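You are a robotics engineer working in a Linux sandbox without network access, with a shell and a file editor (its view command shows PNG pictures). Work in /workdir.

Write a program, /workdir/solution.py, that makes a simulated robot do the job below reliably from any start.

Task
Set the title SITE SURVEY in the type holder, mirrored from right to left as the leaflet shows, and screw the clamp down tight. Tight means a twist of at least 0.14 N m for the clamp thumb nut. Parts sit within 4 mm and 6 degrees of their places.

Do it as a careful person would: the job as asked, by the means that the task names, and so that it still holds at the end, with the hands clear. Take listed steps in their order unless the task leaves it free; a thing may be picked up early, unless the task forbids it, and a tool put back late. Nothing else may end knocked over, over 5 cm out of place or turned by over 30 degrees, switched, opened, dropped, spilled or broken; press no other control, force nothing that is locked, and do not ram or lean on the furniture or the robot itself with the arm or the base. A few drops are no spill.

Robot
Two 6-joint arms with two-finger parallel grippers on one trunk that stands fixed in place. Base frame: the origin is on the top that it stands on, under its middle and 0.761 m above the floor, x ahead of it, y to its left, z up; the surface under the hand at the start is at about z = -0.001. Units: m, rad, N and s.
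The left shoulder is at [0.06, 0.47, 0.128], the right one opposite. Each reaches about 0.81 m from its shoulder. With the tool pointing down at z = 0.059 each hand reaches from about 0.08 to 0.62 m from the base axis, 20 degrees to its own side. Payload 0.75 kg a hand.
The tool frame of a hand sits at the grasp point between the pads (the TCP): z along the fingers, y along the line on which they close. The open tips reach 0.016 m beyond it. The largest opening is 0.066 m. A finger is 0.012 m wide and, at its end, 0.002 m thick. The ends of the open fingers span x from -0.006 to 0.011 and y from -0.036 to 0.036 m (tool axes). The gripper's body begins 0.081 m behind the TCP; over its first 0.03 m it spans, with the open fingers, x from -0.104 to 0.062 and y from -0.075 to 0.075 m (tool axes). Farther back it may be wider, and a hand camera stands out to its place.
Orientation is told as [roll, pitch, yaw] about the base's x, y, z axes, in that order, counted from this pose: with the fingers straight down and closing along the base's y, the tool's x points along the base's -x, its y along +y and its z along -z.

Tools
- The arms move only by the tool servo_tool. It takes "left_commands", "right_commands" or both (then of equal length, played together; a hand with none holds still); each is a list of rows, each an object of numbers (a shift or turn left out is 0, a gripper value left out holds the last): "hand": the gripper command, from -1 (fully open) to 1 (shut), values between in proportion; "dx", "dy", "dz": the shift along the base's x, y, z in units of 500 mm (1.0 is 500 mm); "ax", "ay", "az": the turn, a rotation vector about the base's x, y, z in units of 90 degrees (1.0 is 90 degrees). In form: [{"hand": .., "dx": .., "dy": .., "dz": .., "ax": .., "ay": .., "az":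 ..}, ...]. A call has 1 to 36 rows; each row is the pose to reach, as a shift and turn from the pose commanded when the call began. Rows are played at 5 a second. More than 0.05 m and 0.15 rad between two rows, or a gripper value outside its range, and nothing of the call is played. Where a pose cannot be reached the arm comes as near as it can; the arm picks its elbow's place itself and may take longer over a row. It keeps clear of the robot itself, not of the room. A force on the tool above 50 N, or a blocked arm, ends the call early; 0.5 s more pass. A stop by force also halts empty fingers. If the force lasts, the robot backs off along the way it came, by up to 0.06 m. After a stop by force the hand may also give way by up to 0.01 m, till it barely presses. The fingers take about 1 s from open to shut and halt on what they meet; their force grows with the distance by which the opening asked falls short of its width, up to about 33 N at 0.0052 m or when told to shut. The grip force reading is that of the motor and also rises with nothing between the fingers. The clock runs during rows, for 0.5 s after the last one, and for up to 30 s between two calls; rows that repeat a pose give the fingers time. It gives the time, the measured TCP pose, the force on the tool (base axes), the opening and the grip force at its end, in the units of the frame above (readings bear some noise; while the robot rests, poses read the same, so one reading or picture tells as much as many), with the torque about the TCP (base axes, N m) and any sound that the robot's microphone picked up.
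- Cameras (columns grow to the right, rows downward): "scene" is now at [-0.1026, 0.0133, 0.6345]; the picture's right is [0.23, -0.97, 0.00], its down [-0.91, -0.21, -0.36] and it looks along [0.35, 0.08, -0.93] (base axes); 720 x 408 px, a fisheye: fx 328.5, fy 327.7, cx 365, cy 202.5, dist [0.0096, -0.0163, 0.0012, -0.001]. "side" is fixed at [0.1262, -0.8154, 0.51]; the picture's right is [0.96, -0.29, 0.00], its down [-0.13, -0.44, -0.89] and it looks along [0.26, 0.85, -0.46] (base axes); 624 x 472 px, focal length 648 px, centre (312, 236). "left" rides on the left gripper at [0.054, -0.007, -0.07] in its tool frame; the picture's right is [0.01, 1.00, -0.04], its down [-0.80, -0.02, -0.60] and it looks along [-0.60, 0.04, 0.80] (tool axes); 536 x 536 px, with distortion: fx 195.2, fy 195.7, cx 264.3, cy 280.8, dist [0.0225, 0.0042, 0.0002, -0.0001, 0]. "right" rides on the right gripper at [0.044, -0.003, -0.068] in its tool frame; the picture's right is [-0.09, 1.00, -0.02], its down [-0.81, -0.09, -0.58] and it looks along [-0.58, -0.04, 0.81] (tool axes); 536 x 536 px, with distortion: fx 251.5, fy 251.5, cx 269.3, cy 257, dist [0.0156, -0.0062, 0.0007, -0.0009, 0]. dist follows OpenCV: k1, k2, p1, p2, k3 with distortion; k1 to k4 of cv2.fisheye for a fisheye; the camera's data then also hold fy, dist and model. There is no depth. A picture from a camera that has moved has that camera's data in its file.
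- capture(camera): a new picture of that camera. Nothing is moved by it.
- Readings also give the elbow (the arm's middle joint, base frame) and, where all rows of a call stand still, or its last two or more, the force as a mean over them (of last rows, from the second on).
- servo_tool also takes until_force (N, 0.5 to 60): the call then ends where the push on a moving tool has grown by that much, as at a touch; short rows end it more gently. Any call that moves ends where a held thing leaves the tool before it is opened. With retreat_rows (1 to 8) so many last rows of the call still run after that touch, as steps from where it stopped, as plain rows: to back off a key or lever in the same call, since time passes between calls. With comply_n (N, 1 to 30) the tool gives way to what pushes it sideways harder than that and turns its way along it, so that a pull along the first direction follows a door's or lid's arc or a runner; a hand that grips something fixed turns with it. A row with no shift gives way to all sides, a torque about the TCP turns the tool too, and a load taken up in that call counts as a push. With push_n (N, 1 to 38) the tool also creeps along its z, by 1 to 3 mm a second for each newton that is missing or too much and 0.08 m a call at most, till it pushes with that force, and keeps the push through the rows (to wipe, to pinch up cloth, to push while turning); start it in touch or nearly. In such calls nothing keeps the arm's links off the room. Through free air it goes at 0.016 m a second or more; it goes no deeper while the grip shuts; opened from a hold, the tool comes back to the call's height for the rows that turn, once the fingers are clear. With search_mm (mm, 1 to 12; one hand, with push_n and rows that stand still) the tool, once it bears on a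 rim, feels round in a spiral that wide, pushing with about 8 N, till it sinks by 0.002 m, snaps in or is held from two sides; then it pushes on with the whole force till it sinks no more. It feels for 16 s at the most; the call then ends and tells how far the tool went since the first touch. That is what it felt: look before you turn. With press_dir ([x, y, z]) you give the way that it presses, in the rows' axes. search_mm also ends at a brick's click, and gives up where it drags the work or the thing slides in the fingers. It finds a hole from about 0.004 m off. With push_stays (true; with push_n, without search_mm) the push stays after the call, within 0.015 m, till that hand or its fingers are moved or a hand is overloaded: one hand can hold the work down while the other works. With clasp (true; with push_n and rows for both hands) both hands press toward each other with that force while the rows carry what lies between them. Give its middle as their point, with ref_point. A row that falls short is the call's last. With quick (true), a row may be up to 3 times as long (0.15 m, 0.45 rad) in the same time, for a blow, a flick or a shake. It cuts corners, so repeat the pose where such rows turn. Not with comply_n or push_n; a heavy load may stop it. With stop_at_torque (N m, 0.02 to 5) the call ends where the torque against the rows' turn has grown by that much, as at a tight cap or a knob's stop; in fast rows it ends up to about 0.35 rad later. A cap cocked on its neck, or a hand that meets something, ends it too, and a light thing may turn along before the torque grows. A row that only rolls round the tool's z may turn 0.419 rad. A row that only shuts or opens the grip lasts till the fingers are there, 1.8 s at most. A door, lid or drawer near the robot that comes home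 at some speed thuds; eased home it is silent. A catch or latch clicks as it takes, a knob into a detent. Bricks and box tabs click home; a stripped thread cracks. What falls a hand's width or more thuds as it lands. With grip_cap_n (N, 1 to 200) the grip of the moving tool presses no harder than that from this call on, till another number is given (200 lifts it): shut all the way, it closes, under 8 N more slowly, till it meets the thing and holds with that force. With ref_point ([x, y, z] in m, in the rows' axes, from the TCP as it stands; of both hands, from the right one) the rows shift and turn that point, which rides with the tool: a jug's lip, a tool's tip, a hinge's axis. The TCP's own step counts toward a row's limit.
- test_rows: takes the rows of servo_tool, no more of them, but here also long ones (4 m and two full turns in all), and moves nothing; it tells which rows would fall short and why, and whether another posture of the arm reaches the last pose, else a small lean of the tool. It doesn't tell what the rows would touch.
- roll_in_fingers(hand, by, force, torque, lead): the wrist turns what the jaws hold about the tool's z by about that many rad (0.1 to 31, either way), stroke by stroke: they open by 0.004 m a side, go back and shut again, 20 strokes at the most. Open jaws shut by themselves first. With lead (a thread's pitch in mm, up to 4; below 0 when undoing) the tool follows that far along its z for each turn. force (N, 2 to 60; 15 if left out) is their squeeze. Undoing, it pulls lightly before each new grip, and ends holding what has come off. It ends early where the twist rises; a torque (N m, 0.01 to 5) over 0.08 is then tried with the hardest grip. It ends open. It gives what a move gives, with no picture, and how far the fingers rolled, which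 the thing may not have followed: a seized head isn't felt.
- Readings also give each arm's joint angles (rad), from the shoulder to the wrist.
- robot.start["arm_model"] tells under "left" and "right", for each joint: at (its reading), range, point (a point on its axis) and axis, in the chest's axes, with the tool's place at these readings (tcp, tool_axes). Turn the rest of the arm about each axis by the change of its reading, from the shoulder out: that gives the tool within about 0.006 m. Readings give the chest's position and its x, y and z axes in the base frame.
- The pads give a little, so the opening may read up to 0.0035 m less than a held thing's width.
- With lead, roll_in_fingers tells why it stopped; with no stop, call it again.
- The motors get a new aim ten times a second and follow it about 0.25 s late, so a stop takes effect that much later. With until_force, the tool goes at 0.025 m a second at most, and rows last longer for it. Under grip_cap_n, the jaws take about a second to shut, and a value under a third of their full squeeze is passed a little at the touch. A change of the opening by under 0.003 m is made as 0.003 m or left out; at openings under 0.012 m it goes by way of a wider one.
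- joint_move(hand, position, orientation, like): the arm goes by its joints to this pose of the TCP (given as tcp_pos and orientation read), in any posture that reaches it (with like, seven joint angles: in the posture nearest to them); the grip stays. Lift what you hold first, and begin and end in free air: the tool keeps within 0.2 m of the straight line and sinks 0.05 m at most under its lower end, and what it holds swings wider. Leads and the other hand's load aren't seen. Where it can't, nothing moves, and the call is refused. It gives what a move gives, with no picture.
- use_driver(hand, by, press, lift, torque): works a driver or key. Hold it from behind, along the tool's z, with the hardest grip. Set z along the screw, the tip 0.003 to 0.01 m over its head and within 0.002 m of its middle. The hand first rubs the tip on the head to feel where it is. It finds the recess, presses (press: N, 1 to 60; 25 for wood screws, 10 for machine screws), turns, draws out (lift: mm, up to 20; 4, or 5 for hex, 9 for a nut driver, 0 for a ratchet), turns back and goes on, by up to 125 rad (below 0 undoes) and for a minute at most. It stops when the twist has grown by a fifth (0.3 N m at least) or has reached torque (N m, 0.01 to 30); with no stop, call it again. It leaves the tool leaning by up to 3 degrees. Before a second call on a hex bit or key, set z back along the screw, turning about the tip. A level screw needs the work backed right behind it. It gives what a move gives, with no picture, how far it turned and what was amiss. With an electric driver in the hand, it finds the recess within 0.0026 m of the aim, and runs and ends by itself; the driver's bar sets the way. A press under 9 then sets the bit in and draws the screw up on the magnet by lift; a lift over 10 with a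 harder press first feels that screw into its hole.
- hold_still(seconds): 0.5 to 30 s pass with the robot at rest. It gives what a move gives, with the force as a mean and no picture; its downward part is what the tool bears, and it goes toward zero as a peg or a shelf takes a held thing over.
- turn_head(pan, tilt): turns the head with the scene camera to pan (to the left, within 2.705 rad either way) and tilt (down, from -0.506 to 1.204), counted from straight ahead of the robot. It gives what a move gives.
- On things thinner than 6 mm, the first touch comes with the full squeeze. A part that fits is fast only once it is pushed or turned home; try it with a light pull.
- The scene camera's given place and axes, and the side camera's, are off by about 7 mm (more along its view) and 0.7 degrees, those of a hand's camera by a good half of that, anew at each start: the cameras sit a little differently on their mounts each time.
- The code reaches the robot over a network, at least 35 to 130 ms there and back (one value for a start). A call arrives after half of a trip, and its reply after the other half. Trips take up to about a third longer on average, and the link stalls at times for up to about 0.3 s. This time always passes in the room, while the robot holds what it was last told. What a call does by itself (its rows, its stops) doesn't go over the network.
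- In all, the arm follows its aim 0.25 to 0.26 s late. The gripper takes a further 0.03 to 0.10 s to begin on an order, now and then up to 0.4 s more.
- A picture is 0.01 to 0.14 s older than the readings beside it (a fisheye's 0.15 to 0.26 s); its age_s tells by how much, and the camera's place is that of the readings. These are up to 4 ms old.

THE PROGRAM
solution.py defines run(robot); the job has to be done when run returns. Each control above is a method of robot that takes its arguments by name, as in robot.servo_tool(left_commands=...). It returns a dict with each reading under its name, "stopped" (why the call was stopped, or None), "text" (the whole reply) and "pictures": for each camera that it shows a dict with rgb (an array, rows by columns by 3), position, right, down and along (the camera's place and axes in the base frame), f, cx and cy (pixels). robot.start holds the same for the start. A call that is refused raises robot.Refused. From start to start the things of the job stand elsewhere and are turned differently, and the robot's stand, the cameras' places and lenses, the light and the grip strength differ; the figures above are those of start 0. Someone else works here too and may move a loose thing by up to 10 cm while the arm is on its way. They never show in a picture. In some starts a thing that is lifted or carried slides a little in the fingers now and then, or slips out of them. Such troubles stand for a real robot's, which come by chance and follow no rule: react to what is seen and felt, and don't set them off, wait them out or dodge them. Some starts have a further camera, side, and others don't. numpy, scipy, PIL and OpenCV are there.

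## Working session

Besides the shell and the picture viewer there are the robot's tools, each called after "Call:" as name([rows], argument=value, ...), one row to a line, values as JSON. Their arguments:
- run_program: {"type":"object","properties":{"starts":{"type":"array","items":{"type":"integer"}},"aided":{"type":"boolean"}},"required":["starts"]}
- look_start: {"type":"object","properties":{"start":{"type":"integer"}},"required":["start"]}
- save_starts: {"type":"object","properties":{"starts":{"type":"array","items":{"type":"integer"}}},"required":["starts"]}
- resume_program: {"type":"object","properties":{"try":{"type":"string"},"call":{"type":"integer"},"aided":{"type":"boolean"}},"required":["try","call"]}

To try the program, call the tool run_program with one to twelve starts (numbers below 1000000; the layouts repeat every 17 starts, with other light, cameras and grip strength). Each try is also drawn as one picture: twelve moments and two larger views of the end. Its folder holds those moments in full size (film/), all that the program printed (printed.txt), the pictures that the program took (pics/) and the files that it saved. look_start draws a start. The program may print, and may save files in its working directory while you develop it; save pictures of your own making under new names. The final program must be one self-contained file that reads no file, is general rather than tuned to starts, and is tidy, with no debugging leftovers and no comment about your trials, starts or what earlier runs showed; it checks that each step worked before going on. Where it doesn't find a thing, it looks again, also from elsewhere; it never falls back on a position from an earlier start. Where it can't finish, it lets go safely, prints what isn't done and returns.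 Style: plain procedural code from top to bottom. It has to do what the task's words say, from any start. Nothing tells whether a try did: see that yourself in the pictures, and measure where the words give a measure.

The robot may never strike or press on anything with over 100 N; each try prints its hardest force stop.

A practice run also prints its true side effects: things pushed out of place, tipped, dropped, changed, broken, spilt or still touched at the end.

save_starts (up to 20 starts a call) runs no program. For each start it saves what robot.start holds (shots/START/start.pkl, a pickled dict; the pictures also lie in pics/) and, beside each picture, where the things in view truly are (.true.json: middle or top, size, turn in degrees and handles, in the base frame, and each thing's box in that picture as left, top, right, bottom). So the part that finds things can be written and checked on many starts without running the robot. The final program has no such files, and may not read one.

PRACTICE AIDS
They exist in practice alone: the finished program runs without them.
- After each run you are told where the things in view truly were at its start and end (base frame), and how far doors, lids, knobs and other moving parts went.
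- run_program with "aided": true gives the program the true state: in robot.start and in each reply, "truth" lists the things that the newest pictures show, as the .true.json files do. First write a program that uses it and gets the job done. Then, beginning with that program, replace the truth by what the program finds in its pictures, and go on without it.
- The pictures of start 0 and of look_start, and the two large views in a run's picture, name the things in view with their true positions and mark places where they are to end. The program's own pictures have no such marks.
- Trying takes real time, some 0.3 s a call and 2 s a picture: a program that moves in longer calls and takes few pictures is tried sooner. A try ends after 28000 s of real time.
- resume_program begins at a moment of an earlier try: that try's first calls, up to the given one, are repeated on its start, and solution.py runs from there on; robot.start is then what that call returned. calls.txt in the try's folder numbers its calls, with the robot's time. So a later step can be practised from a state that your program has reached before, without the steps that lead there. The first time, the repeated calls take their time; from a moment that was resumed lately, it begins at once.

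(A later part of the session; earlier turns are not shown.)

```bash
cd /workdir && cat src/c_*.py src/d_*.py
```

```text
# ---------------------------------------------------------------- cameras

def lens_of(picture):
    matrix = np.array([[picture['f'], 0, picture['cx']], [0, picture.get('fy', picture['f']), picture['cy']], [0, 0, 1]])
    return matrix, np.array(picture.get('dist', np.zeros(5)), float)


def stated_camera(picture):
    axes = np.array([picture['right'], picture['down'], picture['along']]).T
    return pose(1000 * np.array(picture['position']), Rotation.from_matrix(axes).as_matrix())


def rays_of(view, pixels):
    """Directions, in the camera's axes, in which these pixels look."""
    flat = cv2.undistortPoints(np.asarray(pixels, float).reshape(-1, 1, 2), *view['lens']).reshape(-1, 2)
    return np.c_[flat, np.ones(len(flat))]


def project(view, points, camera=None):
    """Pixels at which points on the mat appear."""
    matrix, (k1, k2, p1, p2, k3) = view['lens']
    local = apply(inverse(view['camera'] if camera is None else camera), points)
    depth = np.maximum(local[..., 2], 1e-3)
    x, y = np.clip(local[..., 0] / depth, -9, 9), np.clip(local[..., 1] / depth, -9, 9)
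    r2 = np.minimum(x * x + y * y, 4.5)
    radial = 1 + r2 * (k1 + r2 * (k2 + r2 * k3))
    u = x * radial + 2 * p1 * x * y + p2 * (r2 + 2 * x * x)
    v = y * radial + 2 * p2 * x * y + p1 * (r2 + 2 * y * y)
    return np.stack([matrix[0, 0] * u + matrix[0, 2], matrix[1, 1] * v + matrix[1, 2]], -1)


def on_level(view, pixels, height):
    """Points at this height over the mat that these pixels show."""
    rays = rays_of(view, pixels) @ view['camera'][:3, :3].T
    eye = view['camera'][:3, 3]
    return eye + rays * ((height - eye[2]) / np.minimum(rays[:, 2:], -1e-3))


def sample(image, pixels):
    """Image values at pixels given in an array of any shape; zero outside the image."""
    flat = pixels.reshape(-1, pixels.shape[-2], 2).astype(np.float32)
    values = cv2.remap(image, flat[..., 0], flat[..., 1], cv2.INTER_LINEAR)
    return values.reshape(pixels.shape[:-1] + image.shape[2:])


def blur(image, sigma):
    return cv2.GaussianBlur(np.asarray(image, np.float32), (0, 0), sigma)


def grow(mask, size):
    return cv2.dilate(mask.astype(np.uint8), np.ones((size, size), np.uint8)) > 0


def blueness(rgb):
    smooth = blur(rgb, 1.5)
    return np.where(smooth[..., 2] > 40, (smooth[..., 2] - smooth[..., 0]) / (smooth[..., 2] + 25), -1)


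def mat_blueness(rgb):
    """The least blueness that counts as mat for a camera, from a picture that shows much of the mat."""
    return np.percentile(blueness(rgb), 96) - 0.13


def grid_marks(view):
    """Pixels on the mat's grid lines, and the lines' directions there."""
    inside = ~grow(~view['mat'], 11)
    inside[:5] = inside[-5:] = inside[:, :5] = inside[:, -5:] = False
    if inside.sum() < 2000:
        return np.zeros((0, 2)), np.zeros((0, 2))
    grey = np.log(blur(view['rgb'] @ [0.4, 0.4, 0.2], 1.6) + 15)
    gx, gy = cv2.Sobel(grey, -1, 1, 0) / 8, cv2.Sobel(grey, -1, 0, 1) / 8
    xx, yy, xy = (cv2.Sobel(grey, -1, *order) / 4 for order in ((2, 0), (0, 2), (1, 1)))
    double = np.arctan2(-2 * xy, yy - xx)
    weight = inside * np.maximum(np.hypot((xx - yy) / 2, xy) - (xx + yy) / 2, 0) ** 2
    across = np.arctan2(blur(weight * np.sin(double), 3), blur(weight * np.cos(double), 3)) / 2
    nx, ny = np.cos(across), np.sin(across)
    ridge = -(xx * nx * nx + 2 * xy * nx * ny + yy * ny * ny)
    offset = (gx * nx + gy * ny) / np.maximum(ridge, 1e-6)
    on = inside & (np.abs(offset) < 0.55) & (ridge > max(0.003, np.percentile(ridge[inside], 85)))
    v, u = np.nonzero(on)
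    return np.c_[u + (offset * nx)[on], v + (offset * ny)[on]], np.c_[-ny[on], nx[on]]


def camera_from_grid(view):
    """The camera's pose from the grid, nearest to the expected one, with its covariance; or None."""
    pixels, along = grid_marks(view)
    if len(pixels) < 400:
        return None
    rays = rays_of(view, pixels)
    normals, rays = unit(np.cross(rays, rays_of(view, pixels + along))), unit(rays)
    eye, axes = view['camera'][:3, 3], view['camera'][:3, :3]

    # The directions of the lines give the camera's axes.
    each = np.arange(len(rays))
    for tolerance in (0.25, 0.2, 0.15, 0.1, 0.07, 0.05, 0.05, 0.04, 0.04):
        normal, ray = normals @ axes.T, rays @ axes.T
        sine = np.sqrt(1.001 - ray[:, :2] ** 2)
        way = np.argmin(np.abs(normal[:, :2]) / sine, 1)
        error = (normal[:, :2] / sine)[each, way]
        slope = np.cross(normal, np.eye(3)[way]) / sine[each, way][:, None]
        axes = turn(robust_step(slope, error, tolerance)[0]) @ axes
    good = (np.abs(error) < 0.15) & (ray[:, 2] < -0.3)
    rays, way, each = rays[good], 1 - way[good], np.arange(good.sum())
    if min((way == 0).sum(), (way == 1).sum()) < 100:
        return None

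    # Their spacing gives its height, and their phase its place within a square.
    ray = rays @ axes.T
    run = -ray[each, way] / ray[:, 2]
    heights = eye[2] * np.exp(np.linspace(-0.2, 0.2, 101))
    waves = np.exp(2j * np.pi * np.outer(heights, run) / PITCH) / (1 + run * run) @ np.eye(2)[way]
    best = np.argmax(np.abs(waves).sum(1))
    phase = -np.angle(waves[best]) / (2 * np.pi) * PITCH
    eye = np.r_[phase + PITCH * np.round((eye[:2] - phase) / PITCH), heights[best]]

    for tolerance in (4, 3, 2, 1.5, 1, 1, 0.7, 0.7):
        ray = rays @ axes.T
        run = -ray[each, way] / ray[:, 2]
        pull = -eye[2] / ray[:, 2:] * np.c_[np.eye(2)[way], run]
        pixels_per_mm = view['lens'][0][0, 0] / rays[:, 2] / np.linalg.norm((pull @ axes)[:, :2], axis=1)
        error = ((eye[way] + eye[2] * run + PITCH / 2) % PITCH - PITCH / 2) * pixels_per_mm
        slope = np.c_[np.eye(2)[way], run, np.cross(ray, pull)] * pixels_per_mm[:, None]
        step, cov = robust_step(slope, error, tolerance)
        eye, axes = eye + step[:3], turn(step[3:]) @ axes
    if min(np.mean(np.abs(error[way == k]) < 1) for k in (0, 1)) < 0.6:
        return None
    eye[:2] -= PITCH * np.round((eye[:2] - view['camera'][:2, 3]) / PITCH)
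    return pose(eye, axes), cov


def robust_step(slope, error, tolerance, stiffness=1e-6):
    """A Gauss-Newton step that pays little heed to errors beyond the tolerance, and its covariance."""
    weight = 1 / (1 + (error / tolerance) ** 2) ** 2
    cov = np.linalg.inv(slope.T @ (slope * weight[:, None]) + stiffness * np.eye(slope.shape[1]))
    return -cov @ slope.T @ (weight * error), cov


def look(arm):
    """Takes a picture with the arm's camera, finds where it was taken and learns from that."""
    picture = arm['robot'].capture(camera=arm['name'])['pictures'][arm['name']]
    q = backward(arm, stated_camera(picture) @ inverse(arm['mount']))
    view = {'rgb': np.asarray(picture['rgb'], np.float32), 'lens': lens_of(picture),
            'camera': camera_pose(arm, q, arm['cal']), 'gap': arm['gap']}
    view['mat'] = blueness(view['rgb']) > arm.setdefault('mat_blueness', mat_blueness(view['rgb']))
    DEBUG_picture(arm, picture, view)
    found = camera_from_grid(view)
    if found:
        seen, cov = found
        whiten = np.linalg.inv(np.linalg.cholesky(2 * cov + np.diag([0.25] * 3 + [0.0012] * 3) ** 2))

        def misfit(cal):
            expected = camera_pose(arm, q, cal)
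            return whiten @ np.r_[expected[:3, 3] - seen[:3, 3], turn_vector(expected @ inverse(seen))]

        DEBUG('grid', seen[:3, 3] - view['camera'][:3, 3], np.degrees(turn_vector(seen @ inverse(view['camera']))), np.sqrt(np.diag(cov))[:3])
        believed = refine_calibration(arm, misfit, 2.5, 0.1) or refine_calibration(arm, misfit, 25, 3)
        sharp = believed and np.trace(cov[:3, :3]) < 0.3 ** 2
        view['camera'] = seen if sharp else camera_pose(arm, q, arm['cal'])
    view['tool'] = view['camera'] @ inverse(camera_pose(arm, q, arm['cal'])) @ tool_pose(arm, q)
    prepare(view, view['camera'] @ inverse(mount_of(arm, arm['cal'])))
    DEBUG_view(arm, view)
    return view


def find_mat(robot):
    """The mat's rough middle and yaw in the base frame, from the head's camera."""
    for pan, tilt in ((0.0, 0.95), (0.25, 1.1), (-0.25, 0.8)):
        robot.turn_head(pan=pan, tilt=tilt)
        robot.hold_still(seconds=0.5)
        picture = robot.capture(camera='scene')['pictures']['scene']
        blue = ~grow(blueness(picture['rgb']) < mat_blueness(picture['rgb']), 3)
        _, labels, stats, _ = cv2.connectedComponentsWithStats(blue.astype(np.uint8))
        camera = stated_camera(picture)
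        for label in 1 + np.argsort(-stats[1:, cv2.CC_STAT_AREA])[:3]:
            pixels = np.argwhere(labels == label)[:, None, ::-1].astype(float)
            flat = cv2.fisheye.undistortPoints(np.ascontiguousarray(pixels), *lens_of(picture)).reshape(-1, 2)
            rays = np.c_[flat, np.ones(len(flat))] @ camera[:3, :3].T
            points = camera[:2, 3] - rays[:, :2] * camera[2, 3] / np.minimum(rays[:, 2:], -0.05)
            middle, sides, angle = cv2.minAreaRect(points.astype(np.float32))
            DEBUG('mat', middle, sides, angle)
            if 600 < max(sides) < 950 and 250 < min(sides) < 420:
                return np.r_[middle, 0], np.radians((angle + 45) % 90 - 45), max(sides) / np.ptp(MAT_Y)
    raise Failure('the mat with the type was not found')


def anchor_grid(arm, views):
    """Grid squares are all alike: the mat's edges tell by how many the views are off."""
    across, along = np.linspace(-160, 160, 40), arm['side'] * np.linspace(0, 390, 40)
    edges = [(np.c_[np.full(40, MAT_X[0]), along, np.zeros(40)], -EX),
             (np.c_[across, np.full(40, arm['side'] * MAT_Y[1]), np.zeros(40)], arm['side'] * EY)]
    shades = [view['mat'] * np.float32(2) - (view['rgb'].max(2) > 70) for view in views]
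    shift = np.zeros(3)
    for edge, outward in edges:
        scores = {}
        for step in PITCH * np.arange(-4, 5):
            strips = edge + np.array([step - 6, step + 10])[:, None, None] * outward
            seen = [sample(shade, project(view, strips)) for shade, view in zip(shades, views)]
            scores[step] = sum(np.sum((inner > 0.5) & (outer < -0.5)) for inner, outer in seen)
        DEBUG('anchor', list(map(int, scores.values())))
        if max(scores.values()) < 10:
            raise Mishap('the edges of the mat were not seen')
        shift += max(scores, key=scores.get) * outward
    for view in views:
        view['camera'] = pose(-shift) @ view['camera']
    change = np.eye(len(arm['cal']))
    moved = turn(arm['cal'][YAW] * EZ) @ shift
    change[ORIGIN, SCALE], change[ORIGIN, YAW] = moved, arm['cal'][SCALE] * np.cross(EZ, moved)
    arm['cal'][ORIGIN] += arm['cal'][SCALE] * moved
    arm['cal_cov'] = change @ arm['cal_cov'] @ change.T


def new_arm(robot, name):
    arm = {'robot': robot, 'name': name, 'side': 1 if name == 'left' else -1,
           'cal': np.zeros(len(CALIBRATION_SPREAD)), 'cal_cov': np.diag(CALIBRATION_SPREAD ** 2),
           'lag': USUAL_LAG.copy(), 'lag_cov': np.array([np.diag(spread ** 2) for spread in LAG_SPREAD])}
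    arm['cal'][SCALE] = 1
    note(arm, robot.start)
    picture = robot.start['pictures'].get(name) or robot.capture(camera=name)['pictures'][name]
    arm['mount'] = inverse(forward(arm, arm['q'])) @ stated_camera(picture)
    arm['parked'] = backward(arm, pose([300, 440 * arm['side'], 230], TOOL_DOWN))
    return arm


# ---------------------------------------------------------------- shapes and their fit to pictures

# A part's frame lies in its middle. On a letter, x points to the glyph's top and z out of its face.
TITLE, SPARE_LETTERS = 'SITE SURVEY', 'AL'
SPACER, NUT, BAR, HOLDER = ' ', 'nut', 'bar', 'holder'
ORDER = list(TITLE) + [BAR, NUT, NUT]
BODY, TYPE_HEIGHT, RELIEF, STROKE = 21.0, 23.2, 2.5, 3.0
WIDTHS = {'S': 15.0, 'I': 9.0, 'T': 15.8, 'E': 13.6, 'U': 17.0, 'R': 16.4, 'V': 18.1, 'Y': 17.7, 'A': 20.0, 'L': 13.0}
SIZES = {kind: np.array([BODY, width, TYPE_HEIGHT]) for kind, width in WIDTHS.items()}
SIZES.update({SPACER: np.array([BODY, 10.6, 18.8]), NUT: np.array([22.0, 22, 20]), BAR: np.array([30.1, 156.4, 8])})
COLLAR_RADIUS, COLLAR_TOP = 6.8, -1.0
# The strokes of the mirrored glyphs, as (right, up) from the middle of the face.
GLYPHS = {
    'S': [[(-5.6, 3.1), (-3.2, 5.1), (0, 5.8), (3.5, 5), (5.3, 2.8), (3.5, 0.6), (-3.5, -0.6), (-5.3, -2.8),
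           (-3.5, -5), (0, -5.8), (3.2, -5.1), (5.6, -3.1)]],
    'I': [[(0, -7.2), (0, 7.2)]],
    'T': [[(-6.9, 5.7), (6.9, 5.7)], [(0, 5.7), (0, -7.2)]],
    'E': [[(4.4, -7.2), (4.4, 7.2)], [(4.4, 5.7), (-5.9, 5.7)], [(4.4, 0), (-4.1, 0)], [(4.4, -5.7), (-5.9, -5.7)]],
    'U': [[(-6, 7.2), (-6, -2), (-4.5, -4.2), (-1.8, -5.6), (1.8, -5.6), (4.5, -4.2), (6, -2), (6, 7.2)]],
    'R': [[(5.7, -7.2), (5.7, 7.2)], [(5.7, 5.7), (-3.3, 5.7), (-5.5, 4), (-5.5, 1.7), (-3.3, 0), (5.7, 0)],
          [(0.6, 0), (-6.4, -6.6)]],
    'V': [[(-7.2, 6.9), (0, -5.7), (7.2, 6.9)]],
    'Y': [[(-7.3, 6.6), (0, -0.5), (7.3, 6.6)], [(0, -0.5), (0, -7.2)]],
    'A': [[(-8.4, -7.1), (0, 6.6), (8.4, -7.1)], [(-5.5, -2.3), (5.5, -2.3)]],
    'L': [[(4, 7.6), (4, -7.6)], [(4, -6), (-5.7, -6)]]}
# The holder, in a frame of its own that lies close to the mat's.
PLATE_X, PLATE_END, FLOOR = (-31.7, 29.8), 95.9, 9.4
LIP_X, LIP_TOP, WALL_X, WALL_TOP, CHANNEL_END = (-3.4, -0.4), 11.4, 21.0, 18.5, 82.4
STUD_X, STUD_Y, STUD_TOP, BORE, BORE_X = -18.8, 52.0, 29.0, 3.25, -3.0
HANDLE = (83, 0, 13), (98, 24, 26)
HOLDER_BOXES = [((-1, 0, FLOOR / 2), (61.5, 2 * PLATE_END, FLOOR)), HANDLE,
                ((WALL_X + 4.4, 0, WALL_TOP / 2), (8.8, 2 * PLATE_END, WALL_TOP)),
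                ((np.mean(LIP_X), 0, LIP_TOP / 2), (np.ptp(LIP_X), 2 * PLATE_END, LIP_TOP))]
HOLDER_BOXES += [((9, side * (CHANNEL_END + 6.75), WALL_TOP / 2), (24.5, 13.5, WALL_TOP)) for side in (-1, 1)]
HOLDER_BOXES += [((STUD_X, side * STUD_Y, STUD_TOP / 2), (5, 5, STUD_TOP)) for side in (-1, 1)]
BAR_RESTS = [(pose([-110, y, 3]), (26, 8, 6)) for y in (-35, 35)]
# The mat, the table, the leaflet on its stand and the stops round the holder.
SURROUNDINGS = [(pose([0, 0, -50]), (np.ptp(MAT_X), np.ptp(MAT_Y), 100)),
                (pose([0, 0, -50 - MAT_THICKNESS]), (2000, 2000, 100)),
                (pose([225, 0, 0], turn(0.4 * EY)), (40, 500, 540)),
                (pose([-1.5, 0, 3]), (76, 206, 6))] + BAR_RESTS
# The fingertips in the tool's frame: how far they reach, and their two corners.
TIP_Z, TIP_X = 15.7, (-1.4, 9.1)


def outline(corners, faces=(EZ, EZ), bright=0, step=1.0):
    """Edge points along a polyline: place, direction, the faces that meet there, and whether the
    left side is the brighter one (1), the right (-1) or either (0)."""
    rows = []
    for a, b in zip(np.asarray(corners, float), np.asarray(corners, float)[1:]):
        count = max(int(np.linalg.norm(b - a) / step), 1)
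        rows += [np.r_[a + (b - a) * (i + 0.5) / count, unit(b - a), faces[0], faces[1], bright] for i in range(count)]
    return np.array(rows)


def circle(middle, radius, bright=0, face=EZ):
    angles = np.linspace(0, 2 * np.pi, 33)
    return outline(middle + radius * np.c_[np.cos(angles), face[2] * np.sin(angles), 0 * angles], (face, face), bright)


def box_edges(low, high, step=1.5):
    edges, middle, half = [], (low + high) / 2, (high - low) / 2
    for along, first, second in ((EX, EY, EZ), (EY, EZ, EX), (EZ, EX, EY)):
        for faces in ((first, second), (first, -second), (-first, second), (-first, -second)):
            centre = middle + half * (faces[0] + faces[1])
            edges.append(outline([centre - (half - 1) * along, centre + (half - 1) * along], faces, 0, step))
    return np.vstack(edges)


def glyph_distance(kind, x, y):
    """How far points on a letter's face lie outside its glyph."""
    points, distance = np.stack([-y, x], -1), np.inf
    for stroke in map(np.array, GLYPHS[kind]):
        for a, b in zip(stroke, stroke[1:]):
            way, local = unit(b - a), points - (a + b) / 2
            distance = np.minimum(distance, np.maximum(np.abs(local @ way) - np.linalg.norm(b - a) / 2,
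                                                       np.abs(local @ [-way[1], way[0]]) - STROKE / 2))
        for joint in stroke[1:-1]:
            distance = np.minimum(distance, np.linalg.norm(points - joint, axis=-1) - STROKE / 2)
    return distance


def glyph_edges(kind):
    edges = []
    for stroke in GLYPHS[kind]:
        line = np.array([(up, -right, TYPE_HEIGHT / 2) for right, up in stroke])
        for a, b in zip(line, line[1:]):
            left = STROKE / 2 * np.cross(EZ, unit(b - a))
            edges.append(outline([a - left, b - left, b + left, a + left, a - left], bright=1, step=0.6))
    edges = np.vstack(edges)
    outside = edges[:, :3] + 0.5 * np.cross(edges[:, 3:6], EZ)
    return edges[glyph_distance(kind, outside[:, 0], outside[:, 1]) > 0.45]


def bore_mouths(kind):
    """Where the studs enter the bar or a nut, in its own frame."""
    places = [(BORE_X, -STUD_Y), (BORE_X, STUD_Y)] if kind == BAR else [(0, 0)]
    return np.array([(x, y, -SIZES[kind][2] / 2) for x, y in places])


def holder_edges():
    lines = [[(x, -PLATE_END, z), (x, PLATE_END, z)] for x, z in ((PLATE_X[0], FLOOR), (PLATE_X[1], WALL_TOP))]
    lines += [[(x, -CHANNEL_END, z), (x, CHANNEL_END, z)] for x, z in ((WALL_X, WALL_TOP),)]
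    edges = [outline(line, step=4) for line in lines]
    for side in (-1, 1):
        edges.append(outline([(PLATE_X[0], side * PLATE_END, FLOOR), (LIP_X[0] - 6, side * PLATE_END, FLOOR)], step=2))
        edges.append(outline([(WALL_X, side * CHANNEL_END, WALL_TOP), (LIP_X[0], side * CHANNEL_END, WALL_TOP),
                              (LIP_X[0], side * PLATE_END, WALL_TOP), (PLATE_X[1], side * PLATE_END, WALL_TOP)], step=2))
    return np.vstack(edges)


@functools.cache
def tumbled_nut_edges():
    """The bore of a nut and the rims of its head and collar, as far as they show from the side."""
    radius, top = SIZES[NUT][0] / 2 - 0.3, SIZES[NUT][2] / 2
    rims = [((radius, 0, top), (EX, EX + EZ)), ((radius, 0, COLLAR_TOP), (EX, EX - EZ)),
            ((COLLAR_RADIUS, 0, -top), (-EZ, EX - 0.5 * EZ))]
    edges = [circle(top * face, BORE, -1, face) for face in (EZ, -EZ)]
    for (point, faces), angle in itertools.product(rims, np.radians(np.arange(0, 360, 7.5))):
        about = turn(angle * EZ).T
        edges.append(outline([point - EY / 2, point + EY / 2] @ about, faces @ about))
    return np.vstack(edges)


def knurl_edges():
    """Lines along the grooves of a nut's head: they tell its direction, but not its exact place."""
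    groove = np.array([(SIZES[NUT][0] / 2, 0, COLLAR_TOP), (SIZES[NUT][0] / 2, 0, SIZES[NUT][2] / 2)])
    abouts = [turn(angle * EZ) for angle in np.radians(np.arange(0, 360, 30))]
    return [outline(groove @ about, about[[0, 0]], step=3) for about in abouts]


def finger_edges(gap):
    """The outline of the two dark fingertips as the hand's camera sees it."""
    corners = np.array([(TIP_X[1] + 2.7, 7.7, TIP_Z - 15), (TIP_X[1], -0.1, TIP_Z), (TIP_X[0], -0.1, TIP_Z),
                        (TIP_X[0] - 5.1, 1.3, TIP_Z - 15)]) + gap / 2 * EY
    return np.vstack([outline(corners * [1, side, 1], (-EZ, -EZ), -side) for side in (-1, 1)])


@functools.cache
def edges_of(kind, mounted=False):
    if kind == HOLDER:
        return holder_edges()
    half = SIZES[kind] / 2
    if kind == NUT:
        return np.vstack([circle(half * EZ, half[0] - 0.2), circle(half * EZ, BORE, -1)])
    if kind == BAR and mounted:
        return np.vstack([outline(half * [(side * 0.8, side, 1), (-side * 0.8, side, 1)], bright=-1, step=0.5)
                          for side in (-1, 1)])
    if kind == BAR:
        return np.vstack([edge for side in (-1, 1) for edge in (
            outline(half * [(side, 1, 1), (side, -1, 1)], step=2.5), outline(half * [(1, side, 1), (-1, side, 1)]),
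            circle([BORE_X, side * STUD_Y, half[2]], BORE, -1))])
    if kind == SPACER:
        return box_edges(-half, half, 1.0)
    return np.vstack([glyph_edges(kind), box_edges(-half, half - RELIEF * EZ)])


def part_edges(part):
    return tumbled_nut_edges() if part['kind'] == NUT and tilt_of(part['frame']) > 0.5 else edges_of(part['kind'])


def prepare(view, tool):
    """Adds to a view its edge images and the mask of what the fingers leave free."""
    view['light'] = blur(view['rgb'] ** 2, 0.8)
    tone = np.log(np.sqrt(view['light']) + 60)
    gx, gy = cv2.Sobel(tone, -1, 1, 0) / 8, cv2.Sobel(tone, -1, 0, 1) / 8
    energy = (gx * gx + gy * gy).sum(2)
    level = np.maximum(energy, 2 * blur(energy, 1.5)) + 0.045 ** 2
    view['edges'] = blur(np.dstack([(gx * gx - gy * gy).sum(2) / level, 2 * (gx * gy).sum(2) / level,
                                    gx[..., 0] / np.sqrt(level / 2), gy[..., 0] / np.sqrt(level / 2)]), 1.3)
    view['free'] = np.zeros(energy.shape, np.float32)
    view['free'][4:-4, 4:-4] = 1
    tip = np.array([(TIP_X[0] - 0.7, -0.8, TIP_Z + 0.7), (TIP_X[1] + 0.7, -0.8, TIP_Z + 0.7)] * 2)
    root = np.array([(-29, 5, -60), (-29, 90, -60), (26, 90, -40), (26, 20, -40)])
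    for side in (-1, 1):
        hull = (np.linspace(tip, root, 6).reshape(-1, 3) + view['gap'] / 2 * EY) * [1, side, 1]
        cv2.fillConvexPoly(view['free'], cv2.convexHull(np.round(project(view, apply(tool, hull))).astype(np.int32)), 0)


def seen_edges(view, edges, frames):
    """For one frame or many: the edge points, their pixels, the normals to their left, and which are in sight."""
    axes, places = np.swapaxes(frames[..., :3, :3], -1, -2), frames[..., None, :3, 3]
    points = edges[:, :3] @ axes + places
    sight = unit(view['camera'][:3, 3] - points)
    facing = np.maximum((sight * (edges[:, 6:9] @ axes)).sum(-1), (sight * (edges[:, 9:12] @ axes)).sum(-1))
    pixels = project(view, points)
    normals = unit(project(view, points + 0.2 * edges[:, 3:6] @ axes) - pixels)[..., ::-1] * [1, -1]
    in_sight = (facing > np.where(edges[:, 12] == 0, 0.08, 0.58)) & (sample(view['free'], pixels) > 0.9)
    return points, pixels, normals, in_sight


def support(views, edges, frames):
    """How well the pictures' edges bear out each of these frames of a shape."""
    total, count = np.zeros(len(frames)), np.zeros(len(frames))
    for view in views:
        _, pixels, normals, in_sight = seen_edges(view, edges, frames)
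        found, nx, ny = sample(view['edges'], pixels), normals[..., 0], normals[..., 1]
        either = found[..., 0] * (nx * nx - ny * ny) + found[..., 1] * 2 * nx * ny
        signed = edges[:, 12] * (found[..., 2] * nx + found[..., 3] * ny)
        total += (np.where(edges[:, 12] == 0, either, signed) * in_sight).sum(1)
        count += in_sight.sum(1)
    return total / (count + 0.1 * len(edges))


def unhidden(view, points):
    """Which points are not behind one of the boxes that the view is known to show."""
    sight = unit(view['camera'][:3, 3] - points)
    result = np.ones(len(points), bool)
    for frame, size in view.get('boxes', ()):
        walls = np.outer([-0.5, 0.5], size)[:, None] - apply(inverse(frame), points + 1.5 * sight)
        enters, leaves = np.sort(walls / (sight @ frame[:3, :3] + 1e-9), 0)
        result &= np.maximum(enters.max(1), 0) > leaves.min(1)
    return result


def edge_errors(view, edges, frame, reach):
    """Seeks each edge within `reach` to either side. Gives the errors in pixels, their slopes with
    respect to a shift and a turn of the frame, and how clear each edge is."""
    points, pixels, normals, in_sight = seen_edges(view, edges, frame)
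    in_sight &= unhidden(view, points)
    if in_sight.sum() < 8:
        return np.zeros(0), np.zeros((0, 6)), np.zeros(0)
    points, pixels, normals, bright = points[in_sight], pixels[in_sight], normals[in_sight], edges[in_sight, 12:]
    slope = np.stack([((project(view, points + 0.01 * way) - pixels) * normals).sum(1) for way in np.eye(3)], 1) / 0.01
    span = np.maximum(reach * np.linalg.norm(slope, axis=1, keepdims=True), 1.5)
    steps = np.arange(-2 * np.ceil(min(span.max(), 40)) - 2, 2 * np.ceil(min(span.max(), 40)) + 3) / 2
    line = pixels[:, None] + steps[:, None] * normals[:, None]
    aside = (normals[:, ::-1] * [1, -1])[:, None]
    profile = (sample(view['light'], line + 0.8 * aside) + sample(view['light'], line - 0.8 * aside)) / 2
    rise, steps = profile[:, 2:] - profile[:, :-2], steps[2:-2]
    strength = np.where(bright == 0, np.linalg.norm(rise, axis=2), np.maximum(bright * (rise @ [0.8, 0.6, 0.3]), 0))
    before, here, after = strength[:, :-2], strength[:, 1:-1], strength[:, 2:]
    contrast = here / (2 * profile[:, 2:-2].mean(2) + 4000)
    peaks = (here >= before) & (here > after) & (np.abs(steps) <= span)
    merit = peaks * np.sqrt(contrast) * np.exp(-(steps / span) ** 2)
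    best = np.arange(len(merit)), merit.argmax(1)
    found = steps[best[1]] + 0.25 * (after - before)[best] / np.maximum((2 * here - before - after)[best], 1e-6)
    clear = peaks[best] * contrast[best] ** 2 / (contrast[best] ** 2 + 0.04 ** 2)
    return np.where(clear > 0, -found, 9), np.c_[slope, np.cross(points - frame[:3, 3], slope)], clear


LEVEL = np.eye(6)[[0, 1, 5]] * [5, 5, 0, 0, 0, 0.3]
FREELY = np.diag([5, 5, 5, 0.3, 0.3, 0.3])


def fit(views, edges, frame, freedom=LEVEL, reaches=(2.5, 1.5, 1, 0.6)):
    """Moves a shape's frame till its edges lie on the pictures' edges. Each row of `freedom` is a
    shift and turn that it may well take. Gives the frame and the share of the edges that were found."""
    moved, share = np.zeros(len(freedom)), 0.0
    for reach in reaches if views else ():
        error, slope, clear = map(np.concatenate, zip(*[edge_errors(view, edges, frame, reach) for view in views]))
        if len(error) < 18:
            return frame, 0.0
        tolerance = np.maximum(0.6 * reach * np.linalg.norm(slope[:, :3], axis=1), 0.9)
        slope, step = slope @ freedom.T, np.zeros(len(freedom))
        for _ in range(4):
            weight = clear / (1 + ((error + slope @ step) / tolerance) ** 2) ** 2 / 3
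            step = -np.linalg.solve(slope.T @ (slope * weight[:, None]) + np.eye(len(step)),
                                    slope.T @ (weight * error) + moved)
        moved, change = moved + step, step @ freedom
        frame = pose(frame[:3, 3] + change[:3], turn(change[3:]) @ frame[:3, :3])
        share = np.sum(clear * np.exp(-((error + slope @ step) / 1.2) ** 2)) / len(error)
    return frame, share


def frames_around(frame, shifts, turns=(0.0,)):
    """The frame under each of these shifts and each of these turns about the vertical."""
    frames = np.repeat([pose(frame[:3, 3], turn(angle * EZ) @ frame[:3, :3]) for angle in turns], len(shifts), 0)
    frames[:, :3, 3] += np.tile(shifts, (len(turns), 1))
    return frames


def lattice(reach, step):
    """Shifts, `step` apart, that go as far along each axis as `reach` tells."""
    ranges = [step * np.arange(-(far // step), far // step + 1) for far in reach]
    return np.stack(np.meshgrid(*ranges, indexing='ij'), -1).reshape(-1, 3)


def search(views, edges, frames, freedom=LEVEL, tries=3, hints=()):
    """Fits a shape, setting out from those of the frames that look best by its edges and by the hints."""
    sparse = np.vstack([edges[::max(len(edges) // 60, 1)], *hints])
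    scores = np.concatenate([support(views, sparse, frames[i:i + 1000]) for i in range(0, len(frames), 1000)])
    fits = []
    for _ in range(tries):
        best = frames[scores.argmax()]
        fits.append(fit(views, edges, best, freedom))
        scores[np.abs((frames - best) * [12, 12, 12, 1]).max((1, 2)) < 2.5] = -1
    return max(fits, key=lambda found: found[1])


def find_fingertips(arm, view):
    """Refines the camera's place on the hand by where it sees the open fingertips."""
    tool, tips, ways = view['camera'] @ inverse(mount_of(arm, arm['cal'])), pose([4, 0, 10]), [0, 1, 2, 5]
    unmasked = dict(view, free=np.ones_like(view['free']))
    frames = frames_around(tool, lattice([12, 12, 12], 1.5))
    tool, share = search([unmasked], finger_edges(view['gap']), frames, FREELY[ways], 1)
    seen = inverse(view['camera']) @ tool @ tips
    DEBUG('tips', share, DEBUG_offset(tips, mount_of(arm, arm['cal']) @ seen))
    return share > 0.75 and refine_calibration(
        arm, lambda cal: offset(tips, mount_of(arm, cal) @ seen)[ways] / [0.3, 0.3, 0.3, 0.002])
```

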